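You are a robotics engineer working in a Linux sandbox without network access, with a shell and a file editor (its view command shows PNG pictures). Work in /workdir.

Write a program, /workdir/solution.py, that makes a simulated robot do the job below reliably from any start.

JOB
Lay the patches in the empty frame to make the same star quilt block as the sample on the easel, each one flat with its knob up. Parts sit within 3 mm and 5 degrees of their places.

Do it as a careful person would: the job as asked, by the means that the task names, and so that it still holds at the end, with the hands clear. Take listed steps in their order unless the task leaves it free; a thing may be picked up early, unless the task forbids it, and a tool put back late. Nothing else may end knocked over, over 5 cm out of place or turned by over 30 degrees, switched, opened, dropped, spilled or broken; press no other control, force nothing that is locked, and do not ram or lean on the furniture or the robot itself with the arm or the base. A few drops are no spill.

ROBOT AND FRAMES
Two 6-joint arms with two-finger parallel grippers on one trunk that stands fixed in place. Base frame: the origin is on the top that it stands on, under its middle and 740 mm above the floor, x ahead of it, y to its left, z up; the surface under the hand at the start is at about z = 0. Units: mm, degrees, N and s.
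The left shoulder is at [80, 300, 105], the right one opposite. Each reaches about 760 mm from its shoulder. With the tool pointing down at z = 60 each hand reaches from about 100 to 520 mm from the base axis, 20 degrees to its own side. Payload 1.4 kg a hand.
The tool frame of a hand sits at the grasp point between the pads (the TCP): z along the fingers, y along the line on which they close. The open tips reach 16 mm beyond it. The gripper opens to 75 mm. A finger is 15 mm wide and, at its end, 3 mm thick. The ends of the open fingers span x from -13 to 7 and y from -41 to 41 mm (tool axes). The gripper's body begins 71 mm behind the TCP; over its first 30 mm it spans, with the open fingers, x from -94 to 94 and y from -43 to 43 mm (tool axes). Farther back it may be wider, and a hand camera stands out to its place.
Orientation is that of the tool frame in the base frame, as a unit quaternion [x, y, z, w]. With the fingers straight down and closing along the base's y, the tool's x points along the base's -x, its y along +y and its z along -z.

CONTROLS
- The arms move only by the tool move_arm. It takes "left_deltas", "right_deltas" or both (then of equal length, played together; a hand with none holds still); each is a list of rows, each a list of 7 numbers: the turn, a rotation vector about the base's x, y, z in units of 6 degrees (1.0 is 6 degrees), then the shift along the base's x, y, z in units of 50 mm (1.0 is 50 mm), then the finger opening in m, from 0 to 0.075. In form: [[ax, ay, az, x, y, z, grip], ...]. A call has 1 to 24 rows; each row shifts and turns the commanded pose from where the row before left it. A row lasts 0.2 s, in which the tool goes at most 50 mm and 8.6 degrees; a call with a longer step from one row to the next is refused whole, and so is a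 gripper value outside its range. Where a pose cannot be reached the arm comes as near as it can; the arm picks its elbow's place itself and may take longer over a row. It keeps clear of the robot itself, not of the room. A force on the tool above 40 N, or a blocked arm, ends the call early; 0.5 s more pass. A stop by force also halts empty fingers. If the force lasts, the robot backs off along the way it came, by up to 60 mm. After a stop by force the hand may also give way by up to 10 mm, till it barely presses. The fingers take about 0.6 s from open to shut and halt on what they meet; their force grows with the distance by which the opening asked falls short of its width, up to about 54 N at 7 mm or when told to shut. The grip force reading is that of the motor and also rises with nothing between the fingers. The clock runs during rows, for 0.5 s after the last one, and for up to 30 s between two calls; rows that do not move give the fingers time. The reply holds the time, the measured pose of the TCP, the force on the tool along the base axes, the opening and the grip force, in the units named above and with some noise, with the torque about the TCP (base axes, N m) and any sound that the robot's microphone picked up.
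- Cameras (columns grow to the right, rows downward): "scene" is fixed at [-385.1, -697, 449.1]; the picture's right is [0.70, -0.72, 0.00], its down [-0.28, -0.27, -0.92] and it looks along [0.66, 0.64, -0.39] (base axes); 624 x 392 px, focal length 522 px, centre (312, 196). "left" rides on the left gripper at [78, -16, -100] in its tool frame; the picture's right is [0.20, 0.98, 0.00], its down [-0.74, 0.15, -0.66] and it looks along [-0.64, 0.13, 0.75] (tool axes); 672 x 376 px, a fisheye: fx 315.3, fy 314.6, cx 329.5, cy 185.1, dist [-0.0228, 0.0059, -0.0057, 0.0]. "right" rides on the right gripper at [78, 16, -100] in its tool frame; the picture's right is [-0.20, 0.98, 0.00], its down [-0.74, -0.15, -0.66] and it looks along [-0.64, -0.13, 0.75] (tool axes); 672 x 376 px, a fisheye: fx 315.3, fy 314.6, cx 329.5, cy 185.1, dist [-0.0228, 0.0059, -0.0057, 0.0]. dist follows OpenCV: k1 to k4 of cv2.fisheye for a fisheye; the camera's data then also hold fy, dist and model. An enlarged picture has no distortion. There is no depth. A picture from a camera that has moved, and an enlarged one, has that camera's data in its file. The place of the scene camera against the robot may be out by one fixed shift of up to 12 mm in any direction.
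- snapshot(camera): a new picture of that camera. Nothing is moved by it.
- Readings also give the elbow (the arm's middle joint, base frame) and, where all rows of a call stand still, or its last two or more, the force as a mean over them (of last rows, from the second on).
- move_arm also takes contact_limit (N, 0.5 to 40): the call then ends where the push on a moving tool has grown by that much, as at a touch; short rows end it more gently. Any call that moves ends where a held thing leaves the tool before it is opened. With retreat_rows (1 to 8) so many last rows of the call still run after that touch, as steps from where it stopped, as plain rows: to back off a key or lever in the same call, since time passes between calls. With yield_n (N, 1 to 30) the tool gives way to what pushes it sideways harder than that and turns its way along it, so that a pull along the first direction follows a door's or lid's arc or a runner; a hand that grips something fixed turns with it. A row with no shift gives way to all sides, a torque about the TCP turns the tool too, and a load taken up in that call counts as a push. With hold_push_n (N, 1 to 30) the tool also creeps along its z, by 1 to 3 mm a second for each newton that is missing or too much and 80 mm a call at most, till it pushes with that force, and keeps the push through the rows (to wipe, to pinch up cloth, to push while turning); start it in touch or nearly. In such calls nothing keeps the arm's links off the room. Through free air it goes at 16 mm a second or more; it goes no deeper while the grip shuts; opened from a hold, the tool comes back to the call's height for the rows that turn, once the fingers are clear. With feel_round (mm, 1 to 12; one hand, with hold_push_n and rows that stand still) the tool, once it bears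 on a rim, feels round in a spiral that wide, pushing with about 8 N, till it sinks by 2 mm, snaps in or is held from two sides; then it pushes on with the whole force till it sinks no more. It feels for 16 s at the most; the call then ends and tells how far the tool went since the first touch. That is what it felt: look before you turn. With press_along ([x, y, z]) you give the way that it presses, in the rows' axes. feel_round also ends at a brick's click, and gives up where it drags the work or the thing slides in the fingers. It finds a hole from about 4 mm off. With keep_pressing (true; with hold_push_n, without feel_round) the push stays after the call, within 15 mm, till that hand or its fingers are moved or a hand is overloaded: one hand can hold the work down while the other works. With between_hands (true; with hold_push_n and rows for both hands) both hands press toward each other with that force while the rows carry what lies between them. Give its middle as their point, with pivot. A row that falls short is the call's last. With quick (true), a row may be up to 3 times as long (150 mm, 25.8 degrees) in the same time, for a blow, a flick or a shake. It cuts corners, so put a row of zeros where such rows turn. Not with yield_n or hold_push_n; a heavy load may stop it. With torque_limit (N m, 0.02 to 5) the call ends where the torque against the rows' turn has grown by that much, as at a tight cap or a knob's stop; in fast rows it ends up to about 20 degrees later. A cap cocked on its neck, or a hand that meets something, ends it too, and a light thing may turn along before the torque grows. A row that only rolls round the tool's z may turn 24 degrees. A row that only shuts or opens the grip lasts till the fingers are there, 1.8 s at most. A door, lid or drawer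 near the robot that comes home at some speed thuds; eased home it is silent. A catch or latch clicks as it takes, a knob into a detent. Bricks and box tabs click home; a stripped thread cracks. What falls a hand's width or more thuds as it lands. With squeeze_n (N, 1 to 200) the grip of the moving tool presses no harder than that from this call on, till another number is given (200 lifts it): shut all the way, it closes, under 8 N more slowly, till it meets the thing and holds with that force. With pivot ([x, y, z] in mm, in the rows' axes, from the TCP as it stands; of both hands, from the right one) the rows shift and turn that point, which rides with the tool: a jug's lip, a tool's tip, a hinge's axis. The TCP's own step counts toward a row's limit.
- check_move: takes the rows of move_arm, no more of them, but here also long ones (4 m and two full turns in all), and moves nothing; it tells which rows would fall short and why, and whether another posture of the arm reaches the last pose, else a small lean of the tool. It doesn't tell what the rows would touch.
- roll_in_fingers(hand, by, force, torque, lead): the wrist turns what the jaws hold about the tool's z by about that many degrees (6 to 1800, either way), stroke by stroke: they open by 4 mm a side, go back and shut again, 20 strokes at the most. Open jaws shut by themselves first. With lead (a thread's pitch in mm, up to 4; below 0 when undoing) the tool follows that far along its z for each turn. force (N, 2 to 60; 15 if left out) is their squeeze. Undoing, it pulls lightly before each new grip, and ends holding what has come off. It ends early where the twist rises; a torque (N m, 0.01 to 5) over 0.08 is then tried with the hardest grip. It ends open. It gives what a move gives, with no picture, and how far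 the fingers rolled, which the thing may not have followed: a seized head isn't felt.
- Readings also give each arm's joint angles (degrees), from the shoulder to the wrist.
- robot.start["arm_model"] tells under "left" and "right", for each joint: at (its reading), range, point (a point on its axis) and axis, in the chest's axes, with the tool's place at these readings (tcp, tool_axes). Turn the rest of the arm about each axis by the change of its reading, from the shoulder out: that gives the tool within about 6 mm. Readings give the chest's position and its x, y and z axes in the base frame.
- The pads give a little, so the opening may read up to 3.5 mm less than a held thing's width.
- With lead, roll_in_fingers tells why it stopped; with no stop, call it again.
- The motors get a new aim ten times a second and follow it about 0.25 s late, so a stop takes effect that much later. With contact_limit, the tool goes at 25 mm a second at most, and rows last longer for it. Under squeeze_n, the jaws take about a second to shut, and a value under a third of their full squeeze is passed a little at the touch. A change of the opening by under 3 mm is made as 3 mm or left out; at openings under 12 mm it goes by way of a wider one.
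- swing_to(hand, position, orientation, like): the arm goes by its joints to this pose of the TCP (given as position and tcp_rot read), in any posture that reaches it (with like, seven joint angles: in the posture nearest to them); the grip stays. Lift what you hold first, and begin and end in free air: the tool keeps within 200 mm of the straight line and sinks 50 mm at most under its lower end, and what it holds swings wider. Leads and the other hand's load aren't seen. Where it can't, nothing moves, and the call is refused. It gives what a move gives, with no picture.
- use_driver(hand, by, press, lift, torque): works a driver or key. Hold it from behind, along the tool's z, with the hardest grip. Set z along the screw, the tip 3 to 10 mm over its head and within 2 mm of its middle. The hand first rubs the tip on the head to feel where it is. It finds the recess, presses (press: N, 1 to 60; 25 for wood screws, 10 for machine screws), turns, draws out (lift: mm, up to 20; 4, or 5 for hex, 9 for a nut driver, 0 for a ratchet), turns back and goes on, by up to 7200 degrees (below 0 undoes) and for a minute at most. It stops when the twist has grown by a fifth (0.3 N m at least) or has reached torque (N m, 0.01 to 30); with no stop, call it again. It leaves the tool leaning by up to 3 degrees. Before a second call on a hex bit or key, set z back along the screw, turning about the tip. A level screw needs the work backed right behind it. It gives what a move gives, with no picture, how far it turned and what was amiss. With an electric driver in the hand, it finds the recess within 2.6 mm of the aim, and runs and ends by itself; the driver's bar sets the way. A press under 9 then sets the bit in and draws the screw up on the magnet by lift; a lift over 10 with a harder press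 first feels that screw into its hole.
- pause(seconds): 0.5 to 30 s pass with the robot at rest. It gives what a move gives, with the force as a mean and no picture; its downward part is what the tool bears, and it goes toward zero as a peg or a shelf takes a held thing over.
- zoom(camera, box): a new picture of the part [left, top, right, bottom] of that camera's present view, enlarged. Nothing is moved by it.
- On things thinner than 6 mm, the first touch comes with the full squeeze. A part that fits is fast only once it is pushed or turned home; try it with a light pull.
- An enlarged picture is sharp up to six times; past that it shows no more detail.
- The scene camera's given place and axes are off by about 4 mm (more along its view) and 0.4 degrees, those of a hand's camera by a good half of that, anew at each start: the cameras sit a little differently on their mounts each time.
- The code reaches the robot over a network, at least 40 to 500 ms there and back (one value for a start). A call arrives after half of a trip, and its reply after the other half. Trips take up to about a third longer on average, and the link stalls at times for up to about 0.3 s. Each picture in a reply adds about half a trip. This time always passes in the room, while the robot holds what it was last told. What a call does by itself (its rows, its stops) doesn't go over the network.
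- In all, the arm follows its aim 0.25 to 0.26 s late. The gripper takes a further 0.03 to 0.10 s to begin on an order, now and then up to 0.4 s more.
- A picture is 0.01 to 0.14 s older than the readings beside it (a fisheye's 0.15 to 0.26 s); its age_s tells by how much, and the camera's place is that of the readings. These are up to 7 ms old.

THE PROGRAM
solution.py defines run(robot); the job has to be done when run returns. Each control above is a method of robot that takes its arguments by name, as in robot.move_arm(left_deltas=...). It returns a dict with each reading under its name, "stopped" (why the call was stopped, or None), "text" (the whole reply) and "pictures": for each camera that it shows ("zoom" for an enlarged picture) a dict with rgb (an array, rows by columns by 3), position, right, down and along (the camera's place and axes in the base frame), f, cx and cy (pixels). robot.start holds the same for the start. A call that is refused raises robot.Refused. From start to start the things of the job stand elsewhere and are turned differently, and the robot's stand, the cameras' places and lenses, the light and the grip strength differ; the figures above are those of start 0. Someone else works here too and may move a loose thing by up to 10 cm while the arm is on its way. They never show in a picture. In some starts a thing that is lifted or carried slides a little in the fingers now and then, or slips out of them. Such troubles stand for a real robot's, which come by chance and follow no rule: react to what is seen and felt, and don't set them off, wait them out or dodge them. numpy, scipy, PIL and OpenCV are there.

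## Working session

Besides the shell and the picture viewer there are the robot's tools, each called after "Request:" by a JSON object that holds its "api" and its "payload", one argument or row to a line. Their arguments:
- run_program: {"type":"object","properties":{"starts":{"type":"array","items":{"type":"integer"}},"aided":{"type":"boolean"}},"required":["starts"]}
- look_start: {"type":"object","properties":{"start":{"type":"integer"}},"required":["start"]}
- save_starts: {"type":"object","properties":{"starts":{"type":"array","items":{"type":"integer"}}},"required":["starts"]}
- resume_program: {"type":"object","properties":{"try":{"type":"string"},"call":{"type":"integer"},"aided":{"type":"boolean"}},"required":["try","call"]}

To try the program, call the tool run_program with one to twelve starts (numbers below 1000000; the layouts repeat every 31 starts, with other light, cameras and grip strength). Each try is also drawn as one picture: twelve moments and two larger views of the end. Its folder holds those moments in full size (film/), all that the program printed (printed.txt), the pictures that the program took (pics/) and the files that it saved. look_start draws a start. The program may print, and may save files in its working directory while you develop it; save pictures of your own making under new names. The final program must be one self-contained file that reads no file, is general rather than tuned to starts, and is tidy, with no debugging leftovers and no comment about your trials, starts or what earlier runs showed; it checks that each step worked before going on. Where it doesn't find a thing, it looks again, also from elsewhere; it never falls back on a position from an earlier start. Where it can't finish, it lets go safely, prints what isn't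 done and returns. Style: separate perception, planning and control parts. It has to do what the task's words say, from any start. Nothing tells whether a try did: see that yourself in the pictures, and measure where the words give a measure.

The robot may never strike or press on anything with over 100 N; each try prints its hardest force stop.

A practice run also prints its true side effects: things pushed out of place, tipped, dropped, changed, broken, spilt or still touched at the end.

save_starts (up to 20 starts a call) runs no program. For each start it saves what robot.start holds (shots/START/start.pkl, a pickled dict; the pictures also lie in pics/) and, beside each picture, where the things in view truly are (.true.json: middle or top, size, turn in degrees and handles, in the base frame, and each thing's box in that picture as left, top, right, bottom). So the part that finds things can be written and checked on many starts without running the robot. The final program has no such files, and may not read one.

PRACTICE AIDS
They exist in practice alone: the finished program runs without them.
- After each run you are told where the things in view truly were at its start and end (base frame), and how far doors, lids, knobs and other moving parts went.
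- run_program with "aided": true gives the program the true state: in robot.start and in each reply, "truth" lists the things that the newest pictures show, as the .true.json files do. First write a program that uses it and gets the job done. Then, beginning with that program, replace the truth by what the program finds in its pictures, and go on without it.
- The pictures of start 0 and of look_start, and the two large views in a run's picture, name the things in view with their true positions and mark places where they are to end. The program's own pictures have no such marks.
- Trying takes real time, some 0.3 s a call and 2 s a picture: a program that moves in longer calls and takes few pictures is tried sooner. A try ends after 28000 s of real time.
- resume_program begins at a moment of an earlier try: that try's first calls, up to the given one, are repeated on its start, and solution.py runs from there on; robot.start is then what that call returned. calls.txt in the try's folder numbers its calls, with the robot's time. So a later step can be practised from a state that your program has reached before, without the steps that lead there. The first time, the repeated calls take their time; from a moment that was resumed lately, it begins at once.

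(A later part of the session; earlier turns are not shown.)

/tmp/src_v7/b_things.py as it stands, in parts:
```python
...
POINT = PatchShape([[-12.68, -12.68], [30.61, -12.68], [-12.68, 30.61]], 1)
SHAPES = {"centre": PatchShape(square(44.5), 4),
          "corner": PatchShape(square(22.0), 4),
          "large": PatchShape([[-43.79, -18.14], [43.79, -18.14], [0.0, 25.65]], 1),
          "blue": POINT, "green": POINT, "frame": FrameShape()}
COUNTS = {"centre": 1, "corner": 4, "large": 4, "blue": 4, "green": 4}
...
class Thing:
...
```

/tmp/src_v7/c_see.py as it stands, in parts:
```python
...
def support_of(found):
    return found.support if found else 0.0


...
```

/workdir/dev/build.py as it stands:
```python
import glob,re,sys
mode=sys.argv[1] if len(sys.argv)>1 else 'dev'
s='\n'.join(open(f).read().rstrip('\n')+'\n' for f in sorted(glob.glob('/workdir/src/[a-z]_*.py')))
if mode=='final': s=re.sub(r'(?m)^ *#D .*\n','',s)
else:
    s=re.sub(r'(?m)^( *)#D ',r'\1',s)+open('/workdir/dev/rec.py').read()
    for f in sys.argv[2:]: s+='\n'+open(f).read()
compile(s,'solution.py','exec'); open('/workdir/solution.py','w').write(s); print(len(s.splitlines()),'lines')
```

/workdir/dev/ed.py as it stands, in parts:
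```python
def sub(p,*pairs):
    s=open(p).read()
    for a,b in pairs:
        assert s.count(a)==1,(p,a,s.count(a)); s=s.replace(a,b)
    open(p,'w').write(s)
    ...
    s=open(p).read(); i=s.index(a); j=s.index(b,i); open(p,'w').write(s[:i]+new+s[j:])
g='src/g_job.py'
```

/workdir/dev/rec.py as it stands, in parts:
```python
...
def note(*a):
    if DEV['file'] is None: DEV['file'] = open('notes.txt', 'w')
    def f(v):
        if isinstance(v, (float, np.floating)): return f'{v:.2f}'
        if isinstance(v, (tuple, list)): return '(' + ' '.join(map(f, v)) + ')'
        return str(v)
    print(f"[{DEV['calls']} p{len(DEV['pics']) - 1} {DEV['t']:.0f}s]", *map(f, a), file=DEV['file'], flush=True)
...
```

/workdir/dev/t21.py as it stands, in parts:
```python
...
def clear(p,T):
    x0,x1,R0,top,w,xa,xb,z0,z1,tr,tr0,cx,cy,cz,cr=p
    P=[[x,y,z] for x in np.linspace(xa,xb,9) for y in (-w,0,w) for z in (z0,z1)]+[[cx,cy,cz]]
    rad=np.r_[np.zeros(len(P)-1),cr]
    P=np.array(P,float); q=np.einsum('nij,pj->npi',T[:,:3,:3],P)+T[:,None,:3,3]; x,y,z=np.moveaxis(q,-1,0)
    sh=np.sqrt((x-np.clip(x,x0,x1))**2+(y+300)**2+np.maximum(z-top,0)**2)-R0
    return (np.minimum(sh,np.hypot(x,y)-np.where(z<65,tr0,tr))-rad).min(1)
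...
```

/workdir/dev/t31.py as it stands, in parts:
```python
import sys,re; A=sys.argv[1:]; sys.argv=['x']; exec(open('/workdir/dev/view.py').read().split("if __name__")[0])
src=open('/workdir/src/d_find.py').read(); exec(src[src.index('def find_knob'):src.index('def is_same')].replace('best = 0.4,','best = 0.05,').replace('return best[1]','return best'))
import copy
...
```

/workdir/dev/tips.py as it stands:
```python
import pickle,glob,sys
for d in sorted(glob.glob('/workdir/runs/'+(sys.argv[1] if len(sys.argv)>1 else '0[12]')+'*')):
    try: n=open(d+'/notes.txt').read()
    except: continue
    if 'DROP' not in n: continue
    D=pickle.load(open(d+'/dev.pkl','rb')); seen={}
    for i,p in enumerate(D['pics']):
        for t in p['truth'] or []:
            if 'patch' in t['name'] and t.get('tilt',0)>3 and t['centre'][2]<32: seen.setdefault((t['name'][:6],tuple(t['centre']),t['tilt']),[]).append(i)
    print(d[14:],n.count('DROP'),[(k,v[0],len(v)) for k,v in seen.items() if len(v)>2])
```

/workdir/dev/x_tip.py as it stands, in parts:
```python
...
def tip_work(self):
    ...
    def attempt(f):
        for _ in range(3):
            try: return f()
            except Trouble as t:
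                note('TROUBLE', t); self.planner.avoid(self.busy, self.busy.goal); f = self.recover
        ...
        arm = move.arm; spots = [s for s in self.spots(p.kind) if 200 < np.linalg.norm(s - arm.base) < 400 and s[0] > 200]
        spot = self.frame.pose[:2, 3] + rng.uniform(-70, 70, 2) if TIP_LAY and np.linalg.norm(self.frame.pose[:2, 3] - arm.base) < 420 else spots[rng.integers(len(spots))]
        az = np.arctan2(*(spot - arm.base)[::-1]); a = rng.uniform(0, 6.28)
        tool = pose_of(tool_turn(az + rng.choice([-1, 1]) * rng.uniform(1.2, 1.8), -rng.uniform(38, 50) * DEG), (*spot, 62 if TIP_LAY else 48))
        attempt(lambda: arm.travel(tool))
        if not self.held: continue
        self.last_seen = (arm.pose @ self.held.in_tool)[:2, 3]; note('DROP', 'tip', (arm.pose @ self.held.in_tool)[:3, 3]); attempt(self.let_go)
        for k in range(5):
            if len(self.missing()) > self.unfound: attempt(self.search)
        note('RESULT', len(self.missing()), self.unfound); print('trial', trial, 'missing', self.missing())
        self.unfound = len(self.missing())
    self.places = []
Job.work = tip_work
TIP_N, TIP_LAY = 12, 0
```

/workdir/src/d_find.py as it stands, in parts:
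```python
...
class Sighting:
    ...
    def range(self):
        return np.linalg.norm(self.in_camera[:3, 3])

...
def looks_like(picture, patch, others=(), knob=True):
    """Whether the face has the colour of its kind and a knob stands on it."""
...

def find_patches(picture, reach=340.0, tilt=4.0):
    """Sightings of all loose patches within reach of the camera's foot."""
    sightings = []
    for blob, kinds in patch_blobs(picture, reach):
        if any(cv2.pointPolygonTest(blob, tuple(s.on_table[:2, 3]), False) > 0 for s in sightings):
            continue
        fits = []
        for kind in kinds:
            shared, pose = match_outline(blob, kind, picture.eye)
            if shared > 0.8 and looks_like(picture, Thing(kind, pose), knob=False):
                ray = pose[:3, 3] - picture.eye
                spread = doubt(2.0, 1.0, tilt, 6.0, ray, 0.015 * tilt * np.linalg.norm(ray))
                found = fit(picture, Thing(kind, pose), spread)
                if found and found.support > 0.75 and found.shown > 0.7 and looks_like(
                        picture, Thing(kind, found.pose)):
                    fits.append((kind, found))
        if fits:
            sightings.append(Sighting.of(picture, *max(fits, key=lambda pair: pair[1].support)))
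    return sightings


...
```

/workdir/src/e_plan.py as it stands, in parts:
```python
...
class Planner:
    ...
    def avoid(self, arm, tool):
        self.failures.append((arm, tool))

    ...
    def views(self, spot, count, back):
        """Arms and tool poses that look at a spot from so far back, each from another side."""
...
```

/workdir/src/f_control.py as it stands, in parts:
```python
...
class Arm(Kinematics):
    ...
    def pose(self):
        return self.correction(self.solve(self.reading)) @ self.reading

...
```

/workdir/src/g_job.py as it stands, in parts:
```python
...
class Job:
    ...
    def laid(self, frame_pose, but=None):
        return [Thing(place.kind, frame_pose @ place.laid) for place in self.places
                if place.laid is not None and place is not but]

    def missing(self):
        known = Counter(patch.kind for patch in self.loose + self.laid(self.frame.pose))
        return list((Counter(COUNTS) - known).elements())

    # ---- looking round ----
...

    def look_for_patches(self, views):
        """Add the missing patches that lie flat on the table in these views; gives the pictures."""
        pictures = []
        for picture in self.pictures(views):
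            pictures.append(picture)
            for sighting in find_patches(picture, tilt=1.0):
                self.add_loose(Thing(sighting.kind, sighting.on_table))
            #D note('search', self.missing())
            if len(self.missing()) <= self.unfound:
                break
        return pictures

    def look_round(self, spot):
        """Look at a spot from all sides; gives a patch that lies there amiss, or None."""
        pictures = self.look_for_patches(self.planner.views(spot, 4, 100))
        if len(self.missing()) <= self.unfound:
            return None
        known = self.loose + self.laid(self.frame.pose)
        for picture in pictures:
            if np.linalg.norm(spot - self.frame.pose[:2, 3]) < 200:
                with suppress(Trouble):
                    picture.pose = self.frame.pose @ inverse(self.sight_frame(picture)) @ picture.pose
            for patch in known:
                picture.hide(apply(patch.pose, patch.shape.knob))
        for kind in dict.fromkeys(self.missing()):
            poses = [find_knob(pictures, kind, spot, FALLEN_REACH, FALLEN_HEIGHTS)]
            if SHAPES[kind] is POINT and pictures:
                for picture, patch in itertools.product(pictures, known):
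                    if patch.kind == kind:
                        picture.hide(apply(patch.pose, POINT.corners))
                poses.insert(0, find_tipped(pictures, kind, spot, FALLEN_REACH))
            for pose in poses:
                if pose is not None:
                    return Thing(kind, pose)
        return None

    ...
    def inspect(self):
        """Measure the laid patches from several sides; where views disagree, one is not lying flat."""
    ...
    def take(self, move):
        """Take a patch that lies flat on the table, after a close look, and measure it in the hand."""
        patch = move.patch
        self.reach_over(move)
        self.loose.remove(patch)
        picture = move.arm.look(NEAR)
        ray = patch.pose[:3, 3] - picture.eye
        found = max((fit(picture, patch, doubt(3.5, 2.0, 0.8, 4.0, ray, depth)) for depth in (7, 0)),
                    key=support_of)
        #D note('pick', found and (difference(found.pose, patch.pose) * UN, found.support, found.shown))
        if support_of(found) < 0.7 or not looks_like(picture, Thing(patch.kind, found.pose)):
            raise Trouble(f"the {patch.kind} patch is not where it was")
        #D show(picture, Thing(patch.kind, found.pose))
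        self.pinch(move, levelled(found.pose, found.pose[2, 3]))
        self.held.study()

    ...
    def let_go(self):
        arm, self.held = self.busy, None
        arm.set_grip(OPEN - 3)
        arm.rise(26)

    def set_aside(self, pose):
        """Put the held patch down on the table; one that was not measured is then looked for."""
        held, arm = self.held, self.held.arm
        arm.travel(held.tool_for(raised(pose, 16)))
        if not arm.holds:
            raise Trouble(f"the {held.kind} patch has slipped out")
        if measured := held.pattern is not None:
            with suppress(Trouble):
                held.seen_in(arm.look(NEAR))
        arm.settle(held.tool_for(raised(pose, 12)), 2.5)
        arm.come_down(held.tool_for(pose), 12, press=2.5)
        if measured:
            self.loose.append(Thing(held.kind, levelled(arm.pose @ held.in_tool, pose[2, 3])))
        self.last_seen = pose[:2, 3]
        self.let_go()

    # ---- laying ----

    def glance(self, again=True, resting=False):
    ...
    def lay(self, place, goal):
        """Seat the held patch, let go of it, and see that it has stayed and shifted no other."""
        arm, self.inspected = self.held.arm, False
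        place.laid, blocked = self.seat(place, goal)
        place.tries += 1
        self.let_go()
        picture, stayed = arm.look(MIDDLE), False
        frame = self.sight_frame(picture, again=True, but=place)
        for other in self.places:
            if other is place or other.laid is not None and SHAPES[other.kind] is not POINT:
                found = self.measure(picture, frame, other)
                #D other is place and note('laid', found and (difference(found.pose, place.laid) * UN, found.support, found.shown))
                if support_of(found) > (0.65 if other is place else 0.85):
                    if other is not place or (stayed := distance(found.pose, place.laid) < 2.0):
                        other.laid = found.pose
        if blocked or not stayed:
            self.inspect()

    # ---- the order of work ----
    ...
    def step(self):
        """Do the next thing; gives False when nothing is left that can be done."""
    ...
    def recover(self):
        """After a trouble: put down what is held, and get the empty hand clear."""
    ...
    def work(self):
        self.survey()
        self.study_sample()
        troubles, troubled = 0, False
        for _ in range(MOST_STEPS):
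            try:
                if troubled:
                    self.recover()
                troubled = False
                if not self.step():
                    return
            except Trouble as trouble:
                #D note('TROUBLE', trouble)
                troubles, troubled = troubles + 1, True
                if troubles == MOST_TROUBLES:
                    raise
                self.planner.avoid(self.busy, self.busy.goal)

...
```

```bash
cd /workdir && cat dev/ed.py && python3 - <<'E'
exec(open('dev/ed.py').read())
sub('src/d_find.py',
('''def find_patches(picture, reach=340.0, tilt=4.0):
    """Sightings of all loose patches within reach of the camera's foot."""''',
'''def find_patches(picture, reach=340.0, tilt=4.0, lenient=False):
    """Sightings of the loose patches near the camera; lenient lets a point's print blur its edges."""'''),
('''                if found and found.support > 0.75 and found.shown > 0.7 and looks_like(
''','''                least = 0.5 if lenient and SHAPES[kind] is POINT and shared > 0.94 else 0.75
                if found and found.support > least and found.shown > 0.7 and looks_like(
'''))
sub('src/g_job.py',
('def look_for_patches(self, views):','def look_for_patches(self, views, lenient=False):'),
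('find_patches(picture, tilt=1.0):','find_patches(picture, tilt=1.0, lenient=lenient):'),
('if support_of(found) < 0.7 or not looks_like(picture, Thing(patch.kind, found.pose)):','if support_of(found) < 0.58 or not looks_like(picture, Thing(patch.kind, found.pose)):'),
('''        self.last_seen = pose[:2, 3]
        self.let_go()
''','''        self.last_seen = pose[:2, 3]
        self.let_go()
        if not measured:
            self.look_for_patches(self.planner.views(self.last_seen, 2, 100), lenient=True)
'''))
E
grep -n "unfound" src/g_job.py
```

```text
def sub(p,*pairs):
    s=open(p).read()
    for a,b in pairs:
        assert s.count(a)==1,(p,a,s.count(a)); s=s.replace(a,b)
    open(p,'w').write(s)
def cut(p,a,b,new):
    s=open(p).read(); i=s.index(a); j=s.index(b,i); open(p,'w').write(s[:i]+new+s[j:])
g='src/g_job.py'
90:        self.unfound = 0               # how many patches the last search did not find
162:            if len(self.missing()) <= self.unfound:
169:        if len(self.missing()) <= self.unfound:
209:            if len(self.missing()) <= self.unfound:
212:        self.unfound = len(self.missing())
476:        self.unfound = min(self.unfound, len(self.missing()))
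477:        if len(self.missing()) > self.unfound:
492:            self.unfound = 0
```

```bash
cd /workdir && python3 - <<'E'
exec(open('dev/ed.py').read())
sub(g,
('        self.unfound = 0               # how many patches the last search did not find','        self.unfound = Counter()       # the kinds of patch that a full search did not find'),
('''        known = Counter(patch.kind for patch in self.loose + self.laid(self.frame.pose))
        return list((Counter(COUNTS) - known).elements())
''','''        known = self.loose + self.laid(self.frame.pose)
        return Counter(COUNTS) - Counter(patch.kind for patch in known)

    def sought(self):
        return self.missing() - self.unfound
'''),
('''            #D note('search', self.missing())
            if len(self.missing()) <= self.unfound:''','''            #D note('search', list(self.missing()))
            if not self.sought():'''),
('''        if len(self.missing()) <= self.unfound:
            return None''','''        if not self.sought():
            return None'''),
('for kind in dict.fromkeys(self.missing()):','for kind in self.missing():'),
('''            if len(self.missing()) <= self.unfound:
                return
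''','''            if not self.sought():
                return
'''),
('self.unfound = len(self.missing())','self.unfound = self.missing()'),
('''        self.unfound = min(self.unfound, len(self.missing()))
        if len(self.missing()) > self.unfound:''','''        self.unfound &= self.missing()
        if self.sought():'''),
('''            self.inspect()
            self.unfound = 0''','''            self.inspect()
            self.unfound.clear()'''))
sub('dev/x_tip.py',
('if len(self.missing()) > self.unfound: attempt(self.search)','if self.sought(): attempt(self.search)'),
("note('RESULT', len(self.missing()), self.unfound); print('trial', trial, 'missing', self.missing())","note('RESULT', len(self.missing()), len(self.unfound)); print('trial', trial, 'missing', list(self.missing()))"),
('self.unfound = len(self.missing())','self.unfound = self.missing()'),
('TIP_N, TIP_LAY = 12, 0','TIP_N, TIP_LAY = 4, 11'),
('''    self.places = []
Job.work''','''    troubled = False
    for _ in range(60):
        try:
            if troubled: self.recover()
            troubled = False
            if not self.step(): return
        except Trouble as trouble:
            note('TROUBLE', trouble); troubled = True; self.planner.avoid(self.busy, self.busy.goal)
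Job.work'''))
E
grep -n "missing()" src/g_job.py; python3 dev/build.py dev dev/x_tip.py
```

```text
122:        return self.missing() - self.unfound
164:            #D note('search', list(self.missing()))
181:        for kind in self.missing():
215:        self.unfound = self.missing()
219:        if patch.kind in self.missing() and not known and not overlap(patch, self.frame):
479:        self.unfound &= self.missing()
2186 lines
```

Request:
{"api": "run_program", "payload": {
  "starts": [3,9,14,20],
  "aided": true
}}

```text
start 3: the program ran to its end; ended at 1600 s after 723 calls; force stops 0; side effects: none; picture: runs/033_start3/film.png
truly, at the start (base frame, mm): centre patch middle [541.0, 170.0, 11.0], turned -76.0 degrees; blue point patch middle [134.0, 76.0, 11.0], turned -58.0 degrees; blue point patch middle [179.0, -315.0, 11.0], turned 16.0 degrees; blue point patch middle [412.0, 192.0, 11.0], turned 177.0 degrees; blue point patch middle [151.0, -86.0, 11.0], turned 14.0 degrees; green point patch middle [178.0, -459.0, 11.0], turned 62.0 degrees; green point patch middle [512.0, 23.0, 11.0], turned 91.0 degrees; green point patch middle [139.0, 9.0, 11.0], turned 86.0 degrees; large triangle patch middle [482.0, 295.0, 11.0], turned -132.0 degrees; large triangle patch middle [382.0, -280.0, 11.0], turned -69.0 degrees; large triangle patch middle [516.0, -255.0, 11.0], turned 113.0 degrees; large triangle patch middle [495.0, -117.0, 11.0], turned -2.0 degrees; corner patch middle [290.0, -235.0, 11.0], turned 0.0 degrees; corner patch middle [266.0, 131.0, 11.0], turned 112.0 degrees; corner patch middle [229.0, 399.0, 11.0], turned -68.0 degrees; corner patch middle [414.0, -442.0, 11.0], turned -136.0 degrees
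truly, at the end (base frame, mm): centre patch middle [309.0, -50.0, 19.0], turned 90.0 degrees; blue point patch middle [286.0, 17.0, 19.0], turned 1.0 degrees; blue point patch middle [334.0, -117.0, 19.0], turned 180.0 degrees; blue point patch middle [376.0, -28.0, 19.0], turned -90.0 degrees; blue point patch middle [243.0, -75.0, 19.0], turned 90.0 degrees; green point patch middle [243.0, -28.0, 19.0], turned 90.0 degrees; green point patch middle [286.0, -117.0, 19.0], turned 179.0 degrees; green point patch middle [377.0, -73.0, 19.0], turned -90.0 degrees; green point patch middle [334.0, 16.0, 19.0], turned 0.0 degrees; large triangle patch middle [310.0, 18.0, 19.0], turned 0.0 degrees; large triangle patch middle [378.0, -51.0, 19.0], turned -90.0 degrees; large triangle patch middle [241.0, -51.0, 19.0], turned 90.0 degrees; large triangle patch middle [309.0, -118.0, 19.0], turned -180.0 degrees; corner patch middle [242.0, -118.0, 19.0], turned -180.0 degrees; corner patch middle [378.0, 18.0, 19.0], turned 90.0 degrees; corner patch middle [242.0, 18.0, 19.0], turned 0.0 degrees
trial 0 missing []
trial 1 missing []
trial 2 missing []
trial 3 missing []
laid 17 worst 1.6

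start 9: the program ran to its end; ended at 1605 s after 714 calls; force stops 0; side effects: none; picture: runs/033_start9/film.png
truly, at the start (base frame, mm): centre patch middle [334.0, 216.0, 11.0], turned -6.0 degrees; blue point patch middle [136.0, 66.0, 11.0], turned -177.0 degrees; blue point patch middle [98.0, -76.0, 11.0], turned -43.0 degrees; blue point patch middle [238.0, 178.0, 11.0], turned 133.0 degrees; blue point patch middle [220.0, -367.0, 11.0], turned 109.0 degrees; green point patch middle [358.0, -429.0, 11.0], turned -4.0 degrees; green point patch middle [147.0, 233.0, 11.0], turned -103.0 degrees; green point patch middle [466.0, 266.0, 11.0], turned -103.0 degrees; green point patch middle [470.0, -189.0, 11.0], turned -43.0 degrees; large triangle patch middle [449.0, 449.0, 11.0], turned 95.0 degrees; large triangle patch middle [504.0, -350.0, 11.0], turned 28.0 degrees; large triangle patch middle [403.0, -328.0, 11.0], turned -79.0 degrees; large triangle patch middle [469.0, 56.0, 11.0], turned 91.0 degrees; corner patch middle [321.0, -347.0, 11.0], turned -39.0 degrees; corner patch middle [40.0, 159.0, 11.0], turned 6.0 degrees; corner patch middle [259.0, 418.0, 11.0], turned 129.0 degrees
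truly, at the end (base frame, mm): centre patch middle [310.0, 1.0, 19.0], turned -89.0 degrees; blue point patch middle [287.0, 68.0, 19.0], turned 0.0 degrees; blue point patch middle [334.0, -66.0, 19.0], turned 180.0 degrees; blue point patch middle [378.0, 24.0, 19.0], turned -90.0 degrees; blue point patch middle [244.0, -23.0, 19.0], turned 90.0 degrees; green point patch middle [377.0, -23.0, 19.0], turned -90.0 degrees; green point patch middle [288.0, -66.0, 19.0], turned -179.0 degrees; green point patch middle [333.0, 68.0, 19.0], turned 0.0 degrees; green point patch middle [243.0, 24.0, 19.0], turned 89.0 degrees; large triangle patch middle [379.0, -1.0, 19.0], turned -90.0 degrees; large triangle patch middle [311.0, -69.0, 19.0], turned -180.0 degrees; large triangle patch middle [241.0, 1.0, 19.0], turned 90.0 degrees; large triangle patch middle [310.0, 69.0, 19.0], turned 0.0 degrees; corner patch middle [242.0, 68.0, 19.0], turned 0.0 degrees; corner patch middle [378.0, -68.0, 19.0], turned 0.0 degrees; corner patch middle [378.0, 68.0, 19.0], turned 90.0 degrees
trial 0 missing []
trial 1 missing []
trial 2 missing []
trial 3 missing []
laid 17 worst 1.5

start 14: the program ran to its end; ended at 991 s after 507 calls; force stops 0; side effects: none; picture: runs/033_start14/film.png
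truly, at the start (base frame, mm): centre patch middle [538.0, -59.0, 11.0], turned -170.0 degrees; blue point patch middle [320.0, -511.0, 11.0], turned 160.0 degrees; blue point patch middle [164.0, -356.0, 11.0], turned -58.0 degrees; green point patch middle [207.0, -633.0, 11.0], turned 154.0 degrees; green point patch middle [381.0, -392.0, 11.0], turned 167.0 degrees; large triangle patch middle [319.0, 244.0, 11.0], turned 92.0 degrees; large triangle patch middle [221.0, -492.0, 11.0], turned -27.0 degrees; large triangle patch middle [493.0, -529.0, 11.0], turned 175.0 degrees; large triangle patch middle [468.0, -324.0, 11.0], turned -73.0 degrees; corner patch middle [288.0, -352.0, 11.0], turned -79.0 degrees; corner patch middle [291.0, -3.0, 11.0], turned 138.0 degrees; corner patch middle [388.0, 55.0, 11.0], turned -165.0 degrees; corner patch middle [553.0, -458.0, 11.0], turned 16.0 degrees; thread spool middle [460.0, 330.0, 25.0], turned -90.0 degrees; ribbon reel middle [290.0, 350.0, 14.0], turned -90.0 degrees; empty frame middle [310.0, -200.0, 7.0], turned -90.0 degrees
truly, at the end (base frame, mm): centre patch middle [310.0, -200.0, 19.0], turned -180.0 degrees; blue point patch middle [377.0, -177.0, 19.0], turned -90.0 degrees; blue point patch middle [287.0, -133.0, 19.0], turned 1.0 degrees; blue point patch middle [244.0, -224.0, 19.0], turned 91.0 degrees; blue point patch middle [333.0, -267.0, 19.0], turned 180.0 degrees; green point patch middle [243.0, -176.0, 19.0], turned 91.0 degrees; green point patch middle [377.0, -223.0, 19.0], turned -89.0 degrees; green point patch middle [287.0, -267.0, 19.0], turned -180.0 degrees; green point patch middle [334.0, -132.0, 19.0], turned 0.0 degrees; large triangle patch middle [310.0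, -268.0, 19.0], turned -180.0 degrees; large triangle patch middle [310.0, -132.0, 19.0], turned 0.0 degrees; large triangle patch middle [242.0, -200.0, 19.0], turned 90.0 degrees; large triangle patch middle [378.0, -199.0, 19.0], turned -90.0 degrees; corner patch middle [242.0, -132.0, 19.0], turned 0.0 degrees; corner patch middle [378.0, -132.0, 19.0], turned 90.0 degrees; corner patch middle [242.0, -268.0, 19.0], turned 0.0 degrees
trial 0 missing []
trial 1 missing []
trial 3 missing []
laid 17 worst 1.2

start 20: the program ran to its end; ended at 1343 s after 571 calls; force stops 0; side effects: none; picture: runs/033_start20/film.png
truly, at the start (base frame, mm): centre patch middle [539.0, -152.0, 11.0], turned -65.0 degrees; blue point patch middle [147.0, 15.0, 11.0], turned -12.0 degrees; blue point patch middle [43.0, -537.0, 11.0], turned -161.0 degrees; blue point patch middle [77.0, -159.0, 11.0], turned -96.0 degrees; blue point patch middle [153.0, -254.0, 11.0], turned 37.0 degrees; green point patch middle [215.0, -593.0, 11.0], turned -47.0 degrees; green point patch middle [354.0, -148.0, 11.0], turned 179.0 degrees; green point patch middle [176.0, 89.0, 11.0], turned 95.0 degrees; green point patch middle [249.0, -688.0, 11.0], turned -123.0 degrees; large triangle patch middle [392.0, -3.0, 11.0], turned -61.0 degrees; large triangle patch middle [372.0, -515.0, 11.0], turned 128.0 degrees; large triangle patch middle [507.0, -597.0, 11.0], turned -65.0 degrees; large triangle patch middle [481.0, -309.0, 11.0], turned -115.0 degrees; corner patch middle [495.0, -484.0, 11.0], turned -99.0 degrees; corner patch middle [287.0, 39.0, 11.0], turned 19.0 degrees; corner patch middle [79.0, -66.0, 11.0], turned -170.0 degrees
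truly, at the end (base frame, mm): centre patch middle [311.0, -299.0, 19.0], turned -90.0 degrees; blue point patch middle [244.0, -323.0, 19.0], turned 90.0 degrees; blue point patch middle [286.0, -232.0, 19.0], turned 1.0 degrees; blue point patch middle [377.0, -276.0, 19.0], turned -90.0 degrees; blue point patch middle [334.0, -366.0, 19.0], turned 180.0 degrees; green point patch middle [287.0, -366.0, 19.0], turned 180.0 degrees; green point patch middle [378.0, -323.0, 19.0], turned -90.0 degrees; green point patch middle [333.0, -233.0, 19.0], turned 0.0 degrees; green point patch middle [244.0, -276.0, 19.0], turned 90.0 degrees; large triangle patch middle [242.0, -300.0, 19.0], turned 89.0 degrees; large triangle patch middle [310.0, -232.0, 19.0], turned 0.0 degrees; large triangle patch middle [311.0, -369.0, 19.0], turned -180.0 degrees; large triangle patch middle [379.0, -299.0, 19.0], turned -90.0 degrees; corner patch middle [242.0, -368.0, 19.0], turned 0.0 degrees; corner patch middle [378.0, -232.0, 19.0], turned 0.0 degrees; corner patch middle [378.0, -368.0, 19.0], turned 91.0 degrees
trial 1 missing []
trial 3 missing []
laid 17 worst 1.7
```

```bash
cd /workdir && python3 dev/ev.py 033 | cut -c1-260; python3 dev/tips.py 033 | cut -c1-900
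```

```text
== 033_start14
246/p81 greR(233,69) DROP tip(388,117,47) s => 0 0 DROP tip(244,-280,50) sx4 K[p97 0.78 (266,-309,14)] TP[p97 0.79 0° (266,-309,16)] 
310/p97 bluR* CLEAR(266,-309) s => 0 0 NR DROP tip(371,168,47) s => 0 0 
475/p141 bluR(138,-243) INSPECT
== 033_start20
253/p88 greR(183,101) DROP tip(362,-296,48) sx4 K[p100 0.42 (363,-315,16)] TP[p100 0.29 90° (368,-302,29)] 
296/p100 greR* CLEAR(363,-315) T:fingers missed knob sx4 K[p105 0.53 (363,-316,18)] TP[p105 0.33 90° (365,-300,29)] 
314/p105 greR* CLEAR(363,-316) T:fingers missed knob sx4 k- TP[p110 0.51 119° (383,-308,31)] 
334/p110 greR* RIGHT(383,-308) c[0.73 -1.2,0.0] s => 0 0 DROP tip(260,-377,57) sx4 K[p118 0.59 (268,-374,18)] TP[p118 0.57 30° (262,-373,14)] 
372/p118 greR* CLEAR(268,-374) s => 0 0 
489/p151 bluR(152,-262) INSPECT OFF green [ 2.5 -1.6  0.   0.  
524/p163 greR* CLEAR(372,-329) s 
540/p165 greR(378,-479) INSPECT
== 033_start3
204/p67 larR(501,-259) ih[3.1mm 4° 0.96] blocked ih[3.4mm 4° 0.94] blocked ih[3.3mm 4° 0.95] blocked T:large does not go in 
336/p107 greL(137,19) DROP tip(404,377,50) sx4 k- TP[p119 0.91 119° (423,375,15)] 
378/p119 bluL* RIGHT(423,375) c[0.9 -1.2,-1.2] s => 0 0 DROP tip(310,344,49) sx4 K[p127 0.42 (338,340,0)] TP[p127 0.93 119° (350,326,15)] 
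416/p127 bluL* RIGHT(350,326) c[0.98 0.0,0.0] s => 0 0 DROP tip(360,142,39) s => 0 0 DROP tip(349,-3,50) sx4 K[p138 0.61 (359,-45,12)] TP[p138 0.57 90° (358,-27,29)] 
474/p138 greR* RIGHT(358,-27) c[0.92 2.5,0.0] s => 0 0 
491/p140 bluL(405,398) OFF large [-3.1  0.1  0.   0.  
515/p147 larL* CLEAR(297,21) s 
678/p192 greR(512,29) INSPECT
== 033_start9
46/p20 corL(247,419) pk[p21 0.0] T:corner is not where it was s 
227/p73 larR(402,-325) INSPECT 
310/p96 cenL(324,218) DROP tip(303,-51,47) sx4 k- TP[p108 0.58 119° (311,-34,31)] 
356/p108 bluL* RIGHT(311,-34) c[0.75 0.0,-1.2] s => 0 0 DROP tip(328,5,47) sx4 K[p116 0.84 (317,-11,20)] TP[p116 0.29 30° (312,-6,22)] 
400/p116 greL* CLEAR(317,-11) s => 0 0 DROP tip(290,-44,47) sx4 K[p124 0.79 (286,-50,16)] TP[p124 0.7 0° (286,-50,16)] 
443/p124 greR* CLEAR(286,-50) s => 0 0 DROP tip(246,7,47) sx4 K[p132 0.84 (250,-13,16)] TP[p132 0.46 30° (244,-10,14)] 
487/p132 greL* CLEAR(250,-13) s => 0 0 
635/p173 greR(379,-158) NR 
672/p182 greL(186,255) INSPECT
033_start14 3 [(('blue p', (289.0, -300.0, 26.0), 6), 94, 5)]
033_start20 2 [(('green ', (363.0, -315.0, 17.0), 90), 97, 5), (('green ', (362.0, -316.0, 17.0), 90), 102, 5), (('green ', (382.0, -316.0, 15.0), 119), 107, 5)]
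033_start3 4 [(('blue p', (440.0, 365.0, 17.0), 119), 116, 5), (('blue p', (352.0, 342.0, 17.0), 119), 124, 5)]
033_start9 4 []
```

```bash
cd /workdir && cp -r src /tmp/src_v8 && python3 dev/build.py dev dev/x_faults.py
```

```text
2176 lines
```

Request:
{"api": "run_program", "payload": {
  "starts": [2,7,12,17,22,27],
  "aided": true
}}

```text
start 2: the program ran to its end; ended at 1323 s after 700 calls; force stops 0; side effects: none; picture: runs/034_start2/film.png
truly, at the start (base frame, mm): centre patch middle [560.0, 208.0, 11.0], turned 27.0 degrees; blue point patch middle [269.0, 159.0, 11.0], turned -47.0 degrees; blue point patch middle [299.0, -276.0, 11.0], turned 12.0 degrees; blue point patch middle [443.0, 166.0, 11.0], turned -166.0 degrees; blue point patch middle [190.0, -180.0, 11.0], turned -98.0 degrees; green point patch middle [457.0, -407.0, 11.0], turned 60.0 degrees; green point patch middle [538.0, 446.0, 11.0], turned -39.0 degrees; green point patch middle [494.0, 85.0, 11.0], turned -92.0 degrees; green point patch middle [115.0, 0.0, 11.0], turned -102.0 degrees; large triangle patch middle [337.0, 448.0, 11.0], turned 138.0 degrees; large triangle patch middle [484.0, -162.0, 11.0], turned 146.0 degrees; large triangle patch middle [265.0, -433.0, 11.0], turned 6.0 degrees; large triangle patch middle [490.0, -43.0, 11.0], turned 171.0 degrees; corner patch middle [460.0, -261.0, 11.0], turned -94.0 degrees; corner patch middle [395.0, 298.0, 11.0], turned -7.0 degrees; corner patch middle [256.0, 307.0, 11.0], turned 97.0 degrees
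truly, at the end (base frame, mm): centre patch middle [310.0, 1.0, 19.0], turned 0.0 degrees; blue point patch middle [377.0, 23.0, 19.0], turned -90.0 degrees; blue point patch middle [243.0, -23.0, 19.0], turned 90.0 degrees; blue point patch middle [286.0, 67.0, 19.0], turned 0.0 degrees; blue point patch middle [334.0, -68.0, 19.0], turned 180.0 degrees; green point patch middle [377.0, -23.0, 19.0], turned -90.0 degrees; green point patch middle [334.0, 68.0, 19.0], turned 0.0 degrees; green point patch middle [243.0, 23.0, 19.0], turned 91.0 degrees; green point patch middle [287.0, -66.0, 19.0], turned -180.0 degrees; large triangle patch middle [378.0, 0.0, 19.0], turned -90.0 degrees; large triangle patch middle [242.0, 0.0, 19.0], turned 90.0 degrees; large triangle patch middle [310.0, 69.0, 19.0], turned 0.0 degrees; large triangle patch middle [310.0, -69.0, 19.0], turned 180.0 degrees; corner patch middle [242.0, -68.0, 19.0], turned 0.0 degrees; corner patch middle [378.0, 68.0, 19.0], turned -90.0 degrees; corner patch middle [242.0, 68.0, 19.0], turned -180.0 degrees
laid 17 worst 1.5

start 7: the program ran to its end; ended at 1402 s after 655 calls; force stops 0; side effects: none; picture: runs/034_start7/film.png
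truly, at the start (base frame, mm): centre patch middle [457.0, 357.0, 11.0], turned -79.0 degrees; blue point patch middle [229.0, 138.0, 11.0], turned -88.0 degrees; blue point patch middle [91.0, -52.0, 11.0], turned 139.0 degrees; blue point patch middle [333.0, 293.0, 11.0], turned 117.0 degrees; blue point patch middle [142.0, -369.0, 11.0], turned -17.0 degrees; green point patch middle [186.0, -296.0, 11.0], turned 137.0 degrees; green point patch middle [157.0, 238.0, 11.0], turned -158.0 degrees; green point patch middle [461.0, 138.0, 11.0], turned 89.0 degrees; green point patch middle [457.0, -472.0, 11.0], turned -58.0 degrees; large triangle patch middle [331.0, 394.0, 11.0], turned 145.0 degrees; large triangle patch middle [424.0, -242.0, 11.0], turned 81.0 degrees; large triangle patch middle [432.0, -364.0, 11.0], turned -176.0 degrees; large triangle patch middle [498.0, -121.0, 11.0], turned -35.0 degrees; corner patch middle [323.0, -400.0, 11.0], turned -43.0 degrees; corner patch middle [504.0, 25.0, 11.0], turned -87.0 degrees; corner patch middle [152.0, -159.0, 11.0], turned 120.0 degrees
truly, at the end (base frame, mm): centre patch middle [310.0, -50.0, 19.0], turned -90.0 degrees; blue point patch middle [377.0, -27.0, 19.0], turned -90.0 degrees; blue point patch middle [333.0, -118.0, 19.0], turned 180.0 degrees; blue point patch middle [286.0, 16.0, 19.0], turned 0.0 degrees; blue point patch middle [242.0, -73.0, 19.0], turned 90.0 degrees; green point patch middle [243.0, -27.0, 19.0], turned 90.0 degrees; green point patch middle [287.0, -116.0, 19.0], turned -180.0 degrees; green point patch middle [334.0, 17.0, 19.0], turned 0.0 degrees; green point patch middle [376.0, -74.0, 19.0], turned -91.0 degrees; large triangle patch middle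 [241.0, -50.0, 19.0], turned 90.0 degrees; large triangle patch middle [379.0, -49.0, 19.0], turned -90.0 degrees; large triangle patch middle [310.0, 19.0, 19.0], turned 0.0 degrees; large triangle patch middle [310.0, -119.0, 19.0], turned 180.0 degrees; corner patch middle [242.0, 17.0, 19.0], turned 0.0 degrees; corner patch middle [378.0, 18.0, 19.0], turned 0.0 degrees; corner patch middle [378.0, -118.0, 19.0], turned 90.0 degrees
laid 17 worst 1.4

start 12: the program ran to its end; ended at 1461 s after 685 calls; force stops 0; side effects: none; picture: runs/034_start12/film.png
truly, at the start (base frame, mm): centre patch middle [515.0, 163.0, 11.0], turned -132.0 degrees; blue point patch middle [130.0, -29.0, 11.0], turned -9.0 degrees; blue point patch middle [301.0, -438.0, 11.0], turned 65.0 degrees; blue point patch middle [388.0, 180.0, 11.0], turned 120.0 degrees; blue point patch middle [121.0, 112.0, 11.0], turned 66.0 degrees; green point patch middle [166.0, -376.0, 11.0], turned 165.0 degrees; green point patch middle [223.0, 327.0, 11.0], turned -36.0 degrees; green point patch middle [293.0, 210.0, 11.0], turned -86.0 degrees; green point patch middle [91.0, -179.0, 11.0], turned 90.0 degrees; large triangle patch middle [511.0, 422.0, 11.0], turned -83.0 degrees; large triangle patch middle [423.0, -219.0, 11.0], turned -174.0 degrees; large triangle patch middle [450.0, -372.0, 11.0], turned -42.0 degrees; large triangle patch middle [499.0, -99.0, 11.0], turned 140.0 degrees; corner patch middle [263.0, -165.0, 11.0], turned 104.0 degrees; corner patch middle [33.0, 96.0, 11.0], turned 26.0 degrees; corner patch middle [372.0, 405.0, 11.0], turned -76.0 degrees
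truly, at the end (base frame, mm): centre patch middle [310.0, 0.0, 19.0], turned 180.0 degrees; blue point patch middle [243.0, -23.0, 19.0], turned 90.0 degrees; blue point patch middle [334.0, -67.0, 19.0], turned -180.0 degrees; blue point patch middle [376.0, 22.0, 19.0], turned -90.0 degrees; blue point patch middle [287.0, 66.0, 19.0], turned 0.0 degrees; green point patch middle [287.0, -68.0, 19.0], turned -180.0 degrees; green point patch middle [334.0, 66.0, 19.0], turned 0.0 degrees; green point patch middle [377.0, -24.0, 19.0], turned -91.0 degrees; green point patch middle [242.0, 23.0, 19.0], turned 88.0 degrees; large triangle patch middle [241.0, -1.0, 19.0], turned 90.0 degrees; large triangle patch middle [378.0, 1.0, 19.0], turned -90.0 degrees; large triangle patch middle [311.0, 68.0, 19.0], turned -1.0 degrees; large triangle patch middle [310.0, -68.0, 19.0], turned -180.0 degrees; corner patch middle [242.0, 68.0, 19.0], turned -180.0 degrees; corner patch middle [378.0, -68.0, 19.0], turned 90.0 degrees; corner patch middle [378.0, 68.0, 19.0], turned -90.0 degrees
laid 17 worst 1.2

start 17: the program ran to its end; ended at 1442 s after 733 calls; force stops 0; side effects: none; picture: runs/034_start17/film.png
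truly, at the start (base frame, mm): centre patch middle [415.0, 322.0, 11.0], turned 63.0 degrees; blue point patch middle [470.0, 135.0, 11.0], turned -26.0 degrees; blue point patch middle [432.0, -359.0, 11.0], turned -86.0 degrees; blue point patch middle [199.0, 378.0, 11.0], turned -71.0 degrees; blue point patch middle [271.0, -148.0, 11.0], turned 0.0 degrees; green point patch middle [91.0, -123.0, 11.0], turned -118.0 degrees; green point patch middle [311.0, 448.0, 11.0], turned 146.0 degrees; green point patch middle [392.0, 516.0, 11.0], turned 10.0 degrees; green point patch middle [219.0, -224.0, 11.0], turned 98.0 degrees; large triangle patch middle [599.0, 292.0, 11.0], turned 89.0 degrees; large triangle patch middle [118.0, 13.0, 11.0], turned -59.0 degrees; large triangle patch middle [382.0, -117.0, 11.0], turned -128.0 degrees; large triangle patch middle [254.0, 281.0, 11.0], turned 175.0 degrees; corner patch middle [186.0, -297.0, 11.0], turned 53.0 degrees; corner patch middle [87.0, 138.0, 11.0], turned 68.0 degrees; corner patch middle [497.0, 473.0, 11.0], turned -8.0 degrees
truly, at the end (base frame, mm): centre patch middle [309.0, 100.0, 19.0], turned 1.0 degrees; blue point patch middle [287.0, 168.0, 19.0], turned -1.0 degrees; blue point patch middle [334.0, 33.0, 19.0], turned 180.0 degrees; blue point patch middle [375.0, 125.0, 19.0], turned -90.0 degrees; blue point patch middle [242.0, 76.0, 19.0], turned 90.0 degrees; green point patch middle [242.0, 124.0, 19.0], turned 90.0 degrees; green point patch middle [377.0, 77.0, 19.0], turned -90.0 degrees; green point patch middle [334.0, 168.0, 19.0], turned 0.0 degrees; green point patch middle [285.0, 32.0, 19.0], turned -180.0 degrees; large triangle patch middle [309.0, 32.0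, 19.0], turned -180.0 degrees; large triangle patch middle [378.0, 100.0, 19.0], turned -89.0 degrees; large triangle patch middle [241.0, 101.0, 19.0], turned 90.0 degrees; large triangle patch middle [310.0, 169.0, 19.0], turned 0.0 degrees; corner patch middle [242.0, 32.0, 19.0], turned -180.0 degrees; corner patch middle [242.0, 168.0, 19.0], turned 90.0 degrees; corner patch middle [378.0, 32.0, 19.0], turned -90.0 degrees
laid 17 worst 2.0

start 22: the program ran to its end; ended at 1457 s after 659 calls; force stops 0; side effects: none; picture: runs/034_start22/film.png
truly, at the start (base frame, mm): centre patch middle [619.0, 64.0, 11.0], turned -75.0 degrees; blue point patch middle [371.0, 271.0, 11.0], turned 88.0 degrees; blue point patch middle [132.0, -187.0, 11.0], turned 93.0 degrees; blue point patch middle [296.0, 298.0, 11.0], turned -179.0 degrees; blue point patch middle [404.0, -271.0, 11.0], turned -117.0 degrees; green point patch middle [234.0, -211.0, 11.0], turned -107.0 degrees; green point patch middle [387.0, 204.0, 11.0], turned 175.0 degrees; green point patch middle [525.0, 240.0, 11.0], turned 161.0 degrees; green point patch middle [531.0, -338.0, 11.0], turned 62.0 degrees; large triangle patch middle [137.0, 194.0, 11.0], turned -130.0 degrees; large triangle patch middle [486.0, -170.0, 11.0], turned 159.0 degrees; large triangle patch middle [338.0, -470.0, 11.0], turned -99.0 degrees; large triangle patch middle [489.0, -1.0, 11.0], turned -145.0 degrees; corner patch middle [140.0, -83.0, 11.0], turned 96.0 degrees; corner patch middle [90.0, 9.0, 11.0], turned 39.0 degrees; corner patch middle [257.0, 132.0, 11.0], turned 166.0 degrees
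truly, at the end (base frame, mm): centre patch middle [310.0, -50.0, 19.0], turned -90.0 degrees; blue point patch middle [242.0, -74.0, 19.0], turned 89.0 degrees; blue point patch middle [334.0, -117.0, 19.0], turned 180.0 degrees; blue point patch middle [286.0, 16.0, 19.0], turned 0.0 degrees; blue point patch middle [377.0, -27.0, 19.0], turned -90.0 degrees; green point patch middle [286.0, -117.0, 19.0], turned -180.0 degrees; green point patch middle [334.0, 17.0, 19.0], turned 0.0 degrees; green point patch middle [242.0, -27.0, 19.0], turned 90.0 degrees; green point patch middle [377.0, -73.0, 19.0], turned -90.0 degrees; large triangle patch middle [241.0, -50.0, 19.0], turned 90.0 degrees; large triangle patch middle [311.0, 18.0, 19.0], turned 0.0 degrees; large triangle patch middle [379.0, -49.0, 19.0], turned -90.0 degrees; large triangle patch middle [310.0, -118.0, 19.0], turned -180.0 degrees; corner patch middle [242.0, -118.0, 19.0], turned -90.0 degrees; corner patch middle [378.0, -118.0, 19.0], turned 180.0 degrees; corner patch middle [378.0, 18.0, 19.0], turned 90.0 degrees
laid 17 worst 1.4

start 27: the program ran to its end; ended at 1941 s after 817 calls; force stops 0; side effects: none; picture: runs/034_start27/film.png
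truly, at the start (base frame, mm): centre patch middle [526.0, 9.0, 11.0], turned 115.0 degrees; blue point patch middle [358.0, 25.0, 11.0], turned -155.0 degrees; blue point patch middle [149.0, -388.0, 11.0], turned 110.0 degrees; blue point patch middle [205.0, 94.0, 11.0], turned -18.0 degrees; blue point patch middle [320.0, -393.0, 11.0], turned 158.0 degrees; green point patch middle [297.0, -462.0, 11.0], turned -108.0 degrees; green point patch middle [243.0, 231.0, 11.0], turned 156.0 degrees; green point patch middle [373.0, -46.0, 11.0], turned 104.0 degrees; green point patch middle [419.0, -509.0, 11.0], turned 62.0 degrees; large triangle patch middle [452.0, 186.0, 11.0], turned 127.0 degrees; large triangle patch middle [404.0, -401.0, 11.0], turned 104.0 degrees; large triangle patch middle [384.0, -635.0, 11.0], turned 23.0 degrees; large triangle patch middle [485.0, -258.0, 11.0], turned 6.0 degrees; corner patch middle [504.0, -360.0, 11.0], turned -75.0 degrees; corner patch middle [61.0, -89.0, 11.0], turned -53.0 degrees; corner patch middle [127.0, 54.0, 11.0], turned 151.0 degrees
truly, at the end (base frame, mm): centre patch middle [310.0, -198.0, 19.0], turned -90.0 degrees; blue point patch middle [335.0, -266.0, 19.0], turned 179.0 degrees; blue point patch middle [286.0, -132.0, 19.0], turned 0.0 degrees; blue point patch middle [243.0, -223.0, 19.0], turned 90.0 degrees; blue point patch middle [378.0, -177.0, 19.0], turned -91.0 degrees; green point patch middle [244.0, -177.0, 19.0], turned 90.0 degrees; green point patch middle [287.0, -267.0, 19.0], turned -180.0 degrees; green point patch middle [377.0, -223.0, 19.0], turned -88.0 degrees; green point patch middle [332.0, -132.0, 19.0], turned 0.0 degrees; large triangle patch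 middle [312.0, -267.0, 19.0], turned 179.0 degrees; large triangle patch middle [379.0, -200.0, 19.0], turned -90.0 degrees; large triangle patch middle [242.0, -200.0, 19.0], turned 90.0 degrees; large triangle patch middle [309.0, -131.0, 19.0], turned 0.0 degrees; corner patch middle [242.0, -268.0, 19.0], turned 90.0 degrees; corner patch middle [242.0, -132.0, 19.0], turned 0.0 degrees; corner patch middle [378.0, -267.0, 19.0], turned 0.0 degrees
laid 17 worst 2.1
```

```bash
cd /workdir && python3 dev/ev.py 034 | cut -c1-200
```

```text
== 034_start12
46/p20 corL(368,403) blocked INSPECT 
93/p33 corR(254,-165) SLIDE2,-10,1 ih[1.0mm 10° 1.0] 
144/p47 corL(26,98) blockedx2 INSPECT 
215/p66 larL(511,418) DROP hover(300,68,20) sx4 K[p73 0.89 (302,69,6)] 
250/p73 larL* CLEAR(302,69) s 
264/p75 larL(188,223) SLIDE7,5,3 ih[2.1mm 7° 0.98] INSPECT 
380/p109 cenL(510,160) SLIDE5,1,3 ih[2.8mm 4° 0.96] 
473/p137 bluL(118,102) SLIDE5,0,3 
501/p144 bluR(290,-449) DROP hover(242,-31,23) sx4 K[p151 0.7 (242,-32,6)] TP[p151 0.66 0° (242,-32,8)] 
533/p151 bluR* CLEAR(242,-32) s 
585/p165 greR(90,-168) SLIDE9,12,0 ih[2.1mm 13° 0.92] blockedx2 INSPECT 
643/p181 greR(147,-363) INSPECT
== 034_start17
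80/p30 corL(90,137) SLIDE-2,7,1 ih[1.2mm 7° 0.97] 
151/p49 larL(258,275) DROP way(264,270,64) s 
168/p52 larL(123,14) SLIDE9,2,2 ih[1.6mm 4° 0.94] blocked INSPECT 
240/p72 larR(386,-123) ih[1.0mm 4° 0.95] INSPECT 
359/p106 cenL(420,318) SLIDE2,-1,0 
470/p139 bluL(462,127) SLIDE-4,7,3 ih[2.1mm 7° 0.91] 
497/p146 bluR(263,-159) DROP over(254,66,32) sx4 K[p152 0.69 (255,66,6)] TP[p152 0.55 0° (254,65,8)] 
523/p152 bluL* CLEAR(255,66) s 
582/p167 bluR(420,-354) SLIDE9,-14,2 ih[1.9mm 16° 0.85] 
606/p174 greR(80,-128) OFF green [-1.9  1.8  0.   0.  
641/p183 greL* CLEAR(253,131) s 
657/p185 greL(154,128) DROP way(218,125,62) sx4 k- TP[p191 0.94 119° (125,157,15)] 
682/p191 greL* RIGHT(125,157) c[0.98 0.0,0.0] sx2 
698/p194 greL(172,169) INSPECT
== 034_start2
72/p27 corL(259,306) SLIDE5,13,1 ih[1.6mm 13° 0.97] 
154/p50 larL(340,442) DROP over(364,48,60) sx4 K[p56 0.8 (341,25,4)] 
179/p56 larL* CLEAR(341,25) s 
193/p58 larL(343,224) SLIDE9,2,1 
248/p74 larR(477,-170) INSPECT 
332/p97 cenL(561,202) SLIDE-8,8,3 ih[3.6mm 12° 0.95] 
445/p129 bluR(178,-171) SLIDE-6,-5,0 ih[1.8mm 7° 0.84] OFF large [-3.1 -0.5  0.   0.  
476/p139 larR* CLEAR(304,-75) s 
490/p141 larR(315,-192) DROP over(303,-75,63) sx4 K[p147 0.86 (306,-71,6)] 
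515/p147 larR* CLEAR(306,-71) s 
571/p163 greR(102,-6) SLIDE-5,1,0 
614/p175 greL(545,428) DROP hover(340,57,20) sx4 K[p182 0.76 (342,56,8)] TP[p182 0.66 0° (342,56,8)] 
642/p182 greL* CLEAR(342,56) s 
657/p184 greL(346,161) INSPECT
== 034_start22
69/p27 corR(137,-88) pk[p28 0.0] T:corner is not where it was s 
117/p42 corR(86,4) DROP way(248,-37,85) sx4 K[p48 0.84 (249,-35,6)] 
144/p48 corL* CLEAR(249,-35) s 
161/p50 corR(250,126) SLIDE1,0,2 
270/p80 larR(488,-5) T:right arm does not get to its goal s 
361/p105 greL(373,211) SLIDE2,10,1 ih[0.4mm 10° 0.91] 
388/p113 bluL(373,260) DROP hover(365,-20,19) sx4 K[p120 0.82 (365,-19,8)] TP[p120 0.61 0° (365,-20,8)] 
421/p120 bluL* CLEAR(365,-19) s 
479/p135 bluL(379,127) SLIDE7,9,0 ih[1.3mm 12° 0.84] 
525/p148 greR(223,-221) DROP way(265,-189,63) sx4 K[p154 0.74 (264,-194,4)] TP[p154 0.8 30° (267,-188,6)] 
550/p154 greR* CLEAR(264,-194) K[p155 0.79 (264,-194,4)] s 
583/p162 greR(543,-335) SLIDE-9,5,3 ih[0.3mm 1° 0.41] T:green is not seen in hand ih[3.2mm 11° 0.98] 
620/p172 bluR(140,-200) INSPECT
== 034_start27
68/p27 corR(70,-87) SLIDE-1,1,2 
108/p39 corR(130,60) pk[p40 0.01] T:corner is not where it was s 
120/p41 corR(192,24) DROP way(234,1,61) s 
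142/p44 corR(231,0) SLIDE2,-1,3 ih[1.5mm 5° 0.92] 
282/p84 larL*(446,203) SLIDE5,6,0 ih[0.9mm 7° 0.85] 
363/p102 greR(386,-20) SLIDE-5,-12,2 ih[2.4mm 12° 1.0] 
391/p110 greR(312,-456) DROP over(379,-270,62) sx4 K[p116 0.64 (351,-275,14)] TP[p116 0.88 0° (352,-276,16)] 
415/p116 greR* CLEAR(351,-275) s 
469/p130 bluR(182,-386) SLIDE-9,11,2 ih[3.2mm 13° 0.94] 
490/p136 bluR(196,98) INSPECT 
531/p149 greR(443,-351) DROP over(271,-162,61) sx4 K[p155 0.75 (265,-166,14)] TP[p155 0.71 30° (259,-170,14)] 
555/p155 greR* CLEAR(265,-166) s 
593/p164 bluR(366,51) SLIDE9,11,3 ih[1.9mm 14° 0.82] blockedx4 T:blue does not go in 
710/p194 greR(219,128) DROP over(313,-141,62) sx4 k- TP[p200 0.63 119° (317,-149,31)] 
737/p200 greR* RIGHT(317,-149) c[0.86 2.5,0.0] s 
757/p202 greR(293,4) SLIDE-8,-4,1 ih[2.8mm 11° 0.95] ih[1.0mm 10° 0.97] blocked ih[0.7mm 11° 0.93] INSPECT
== 034_start7
67/p26 corR(311,-402) SLIDE-2,-8,3 ih[2.2mm 8° 0.94] blocked INSPECT 
162/p54 larL(322,390) DROP hover(302,16,20) sx4 K[p61 0.89 (301,16,8)] 
196/p61 larL* CLEAR(301,16) s 
210/p63 larL(315,127) SLIDE8,-4,3 ih[1.3mm 4° 0.58] ih[2.0mm 2° 0.95] ih[1.8mm 1° 0.97] INSPECT 
360/p104 cenL(450,355) SLIDE-4,-9,3 ih[3.0mm 10° 0.99] 
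452/p131 greR(442,-486) SLIDE-9,4,3 ih[3.5mm 10° 0.97] 
473/p137 bluR(92,-52) DROP hover(240,-87,18) ih[4.8mm 10° 1.0] 
534/p153 bluR(120,-377) T:a pose is out of right arm's reach NRx3 
561/p156 greL(188,191) DROP way(220,115,89) s 
605/p167 bluR*(120,-377) SLIDE1,13,1 ih[0.7mm 13° 0.93] 
619/p170 bluR(185,-352) INSPECT
```

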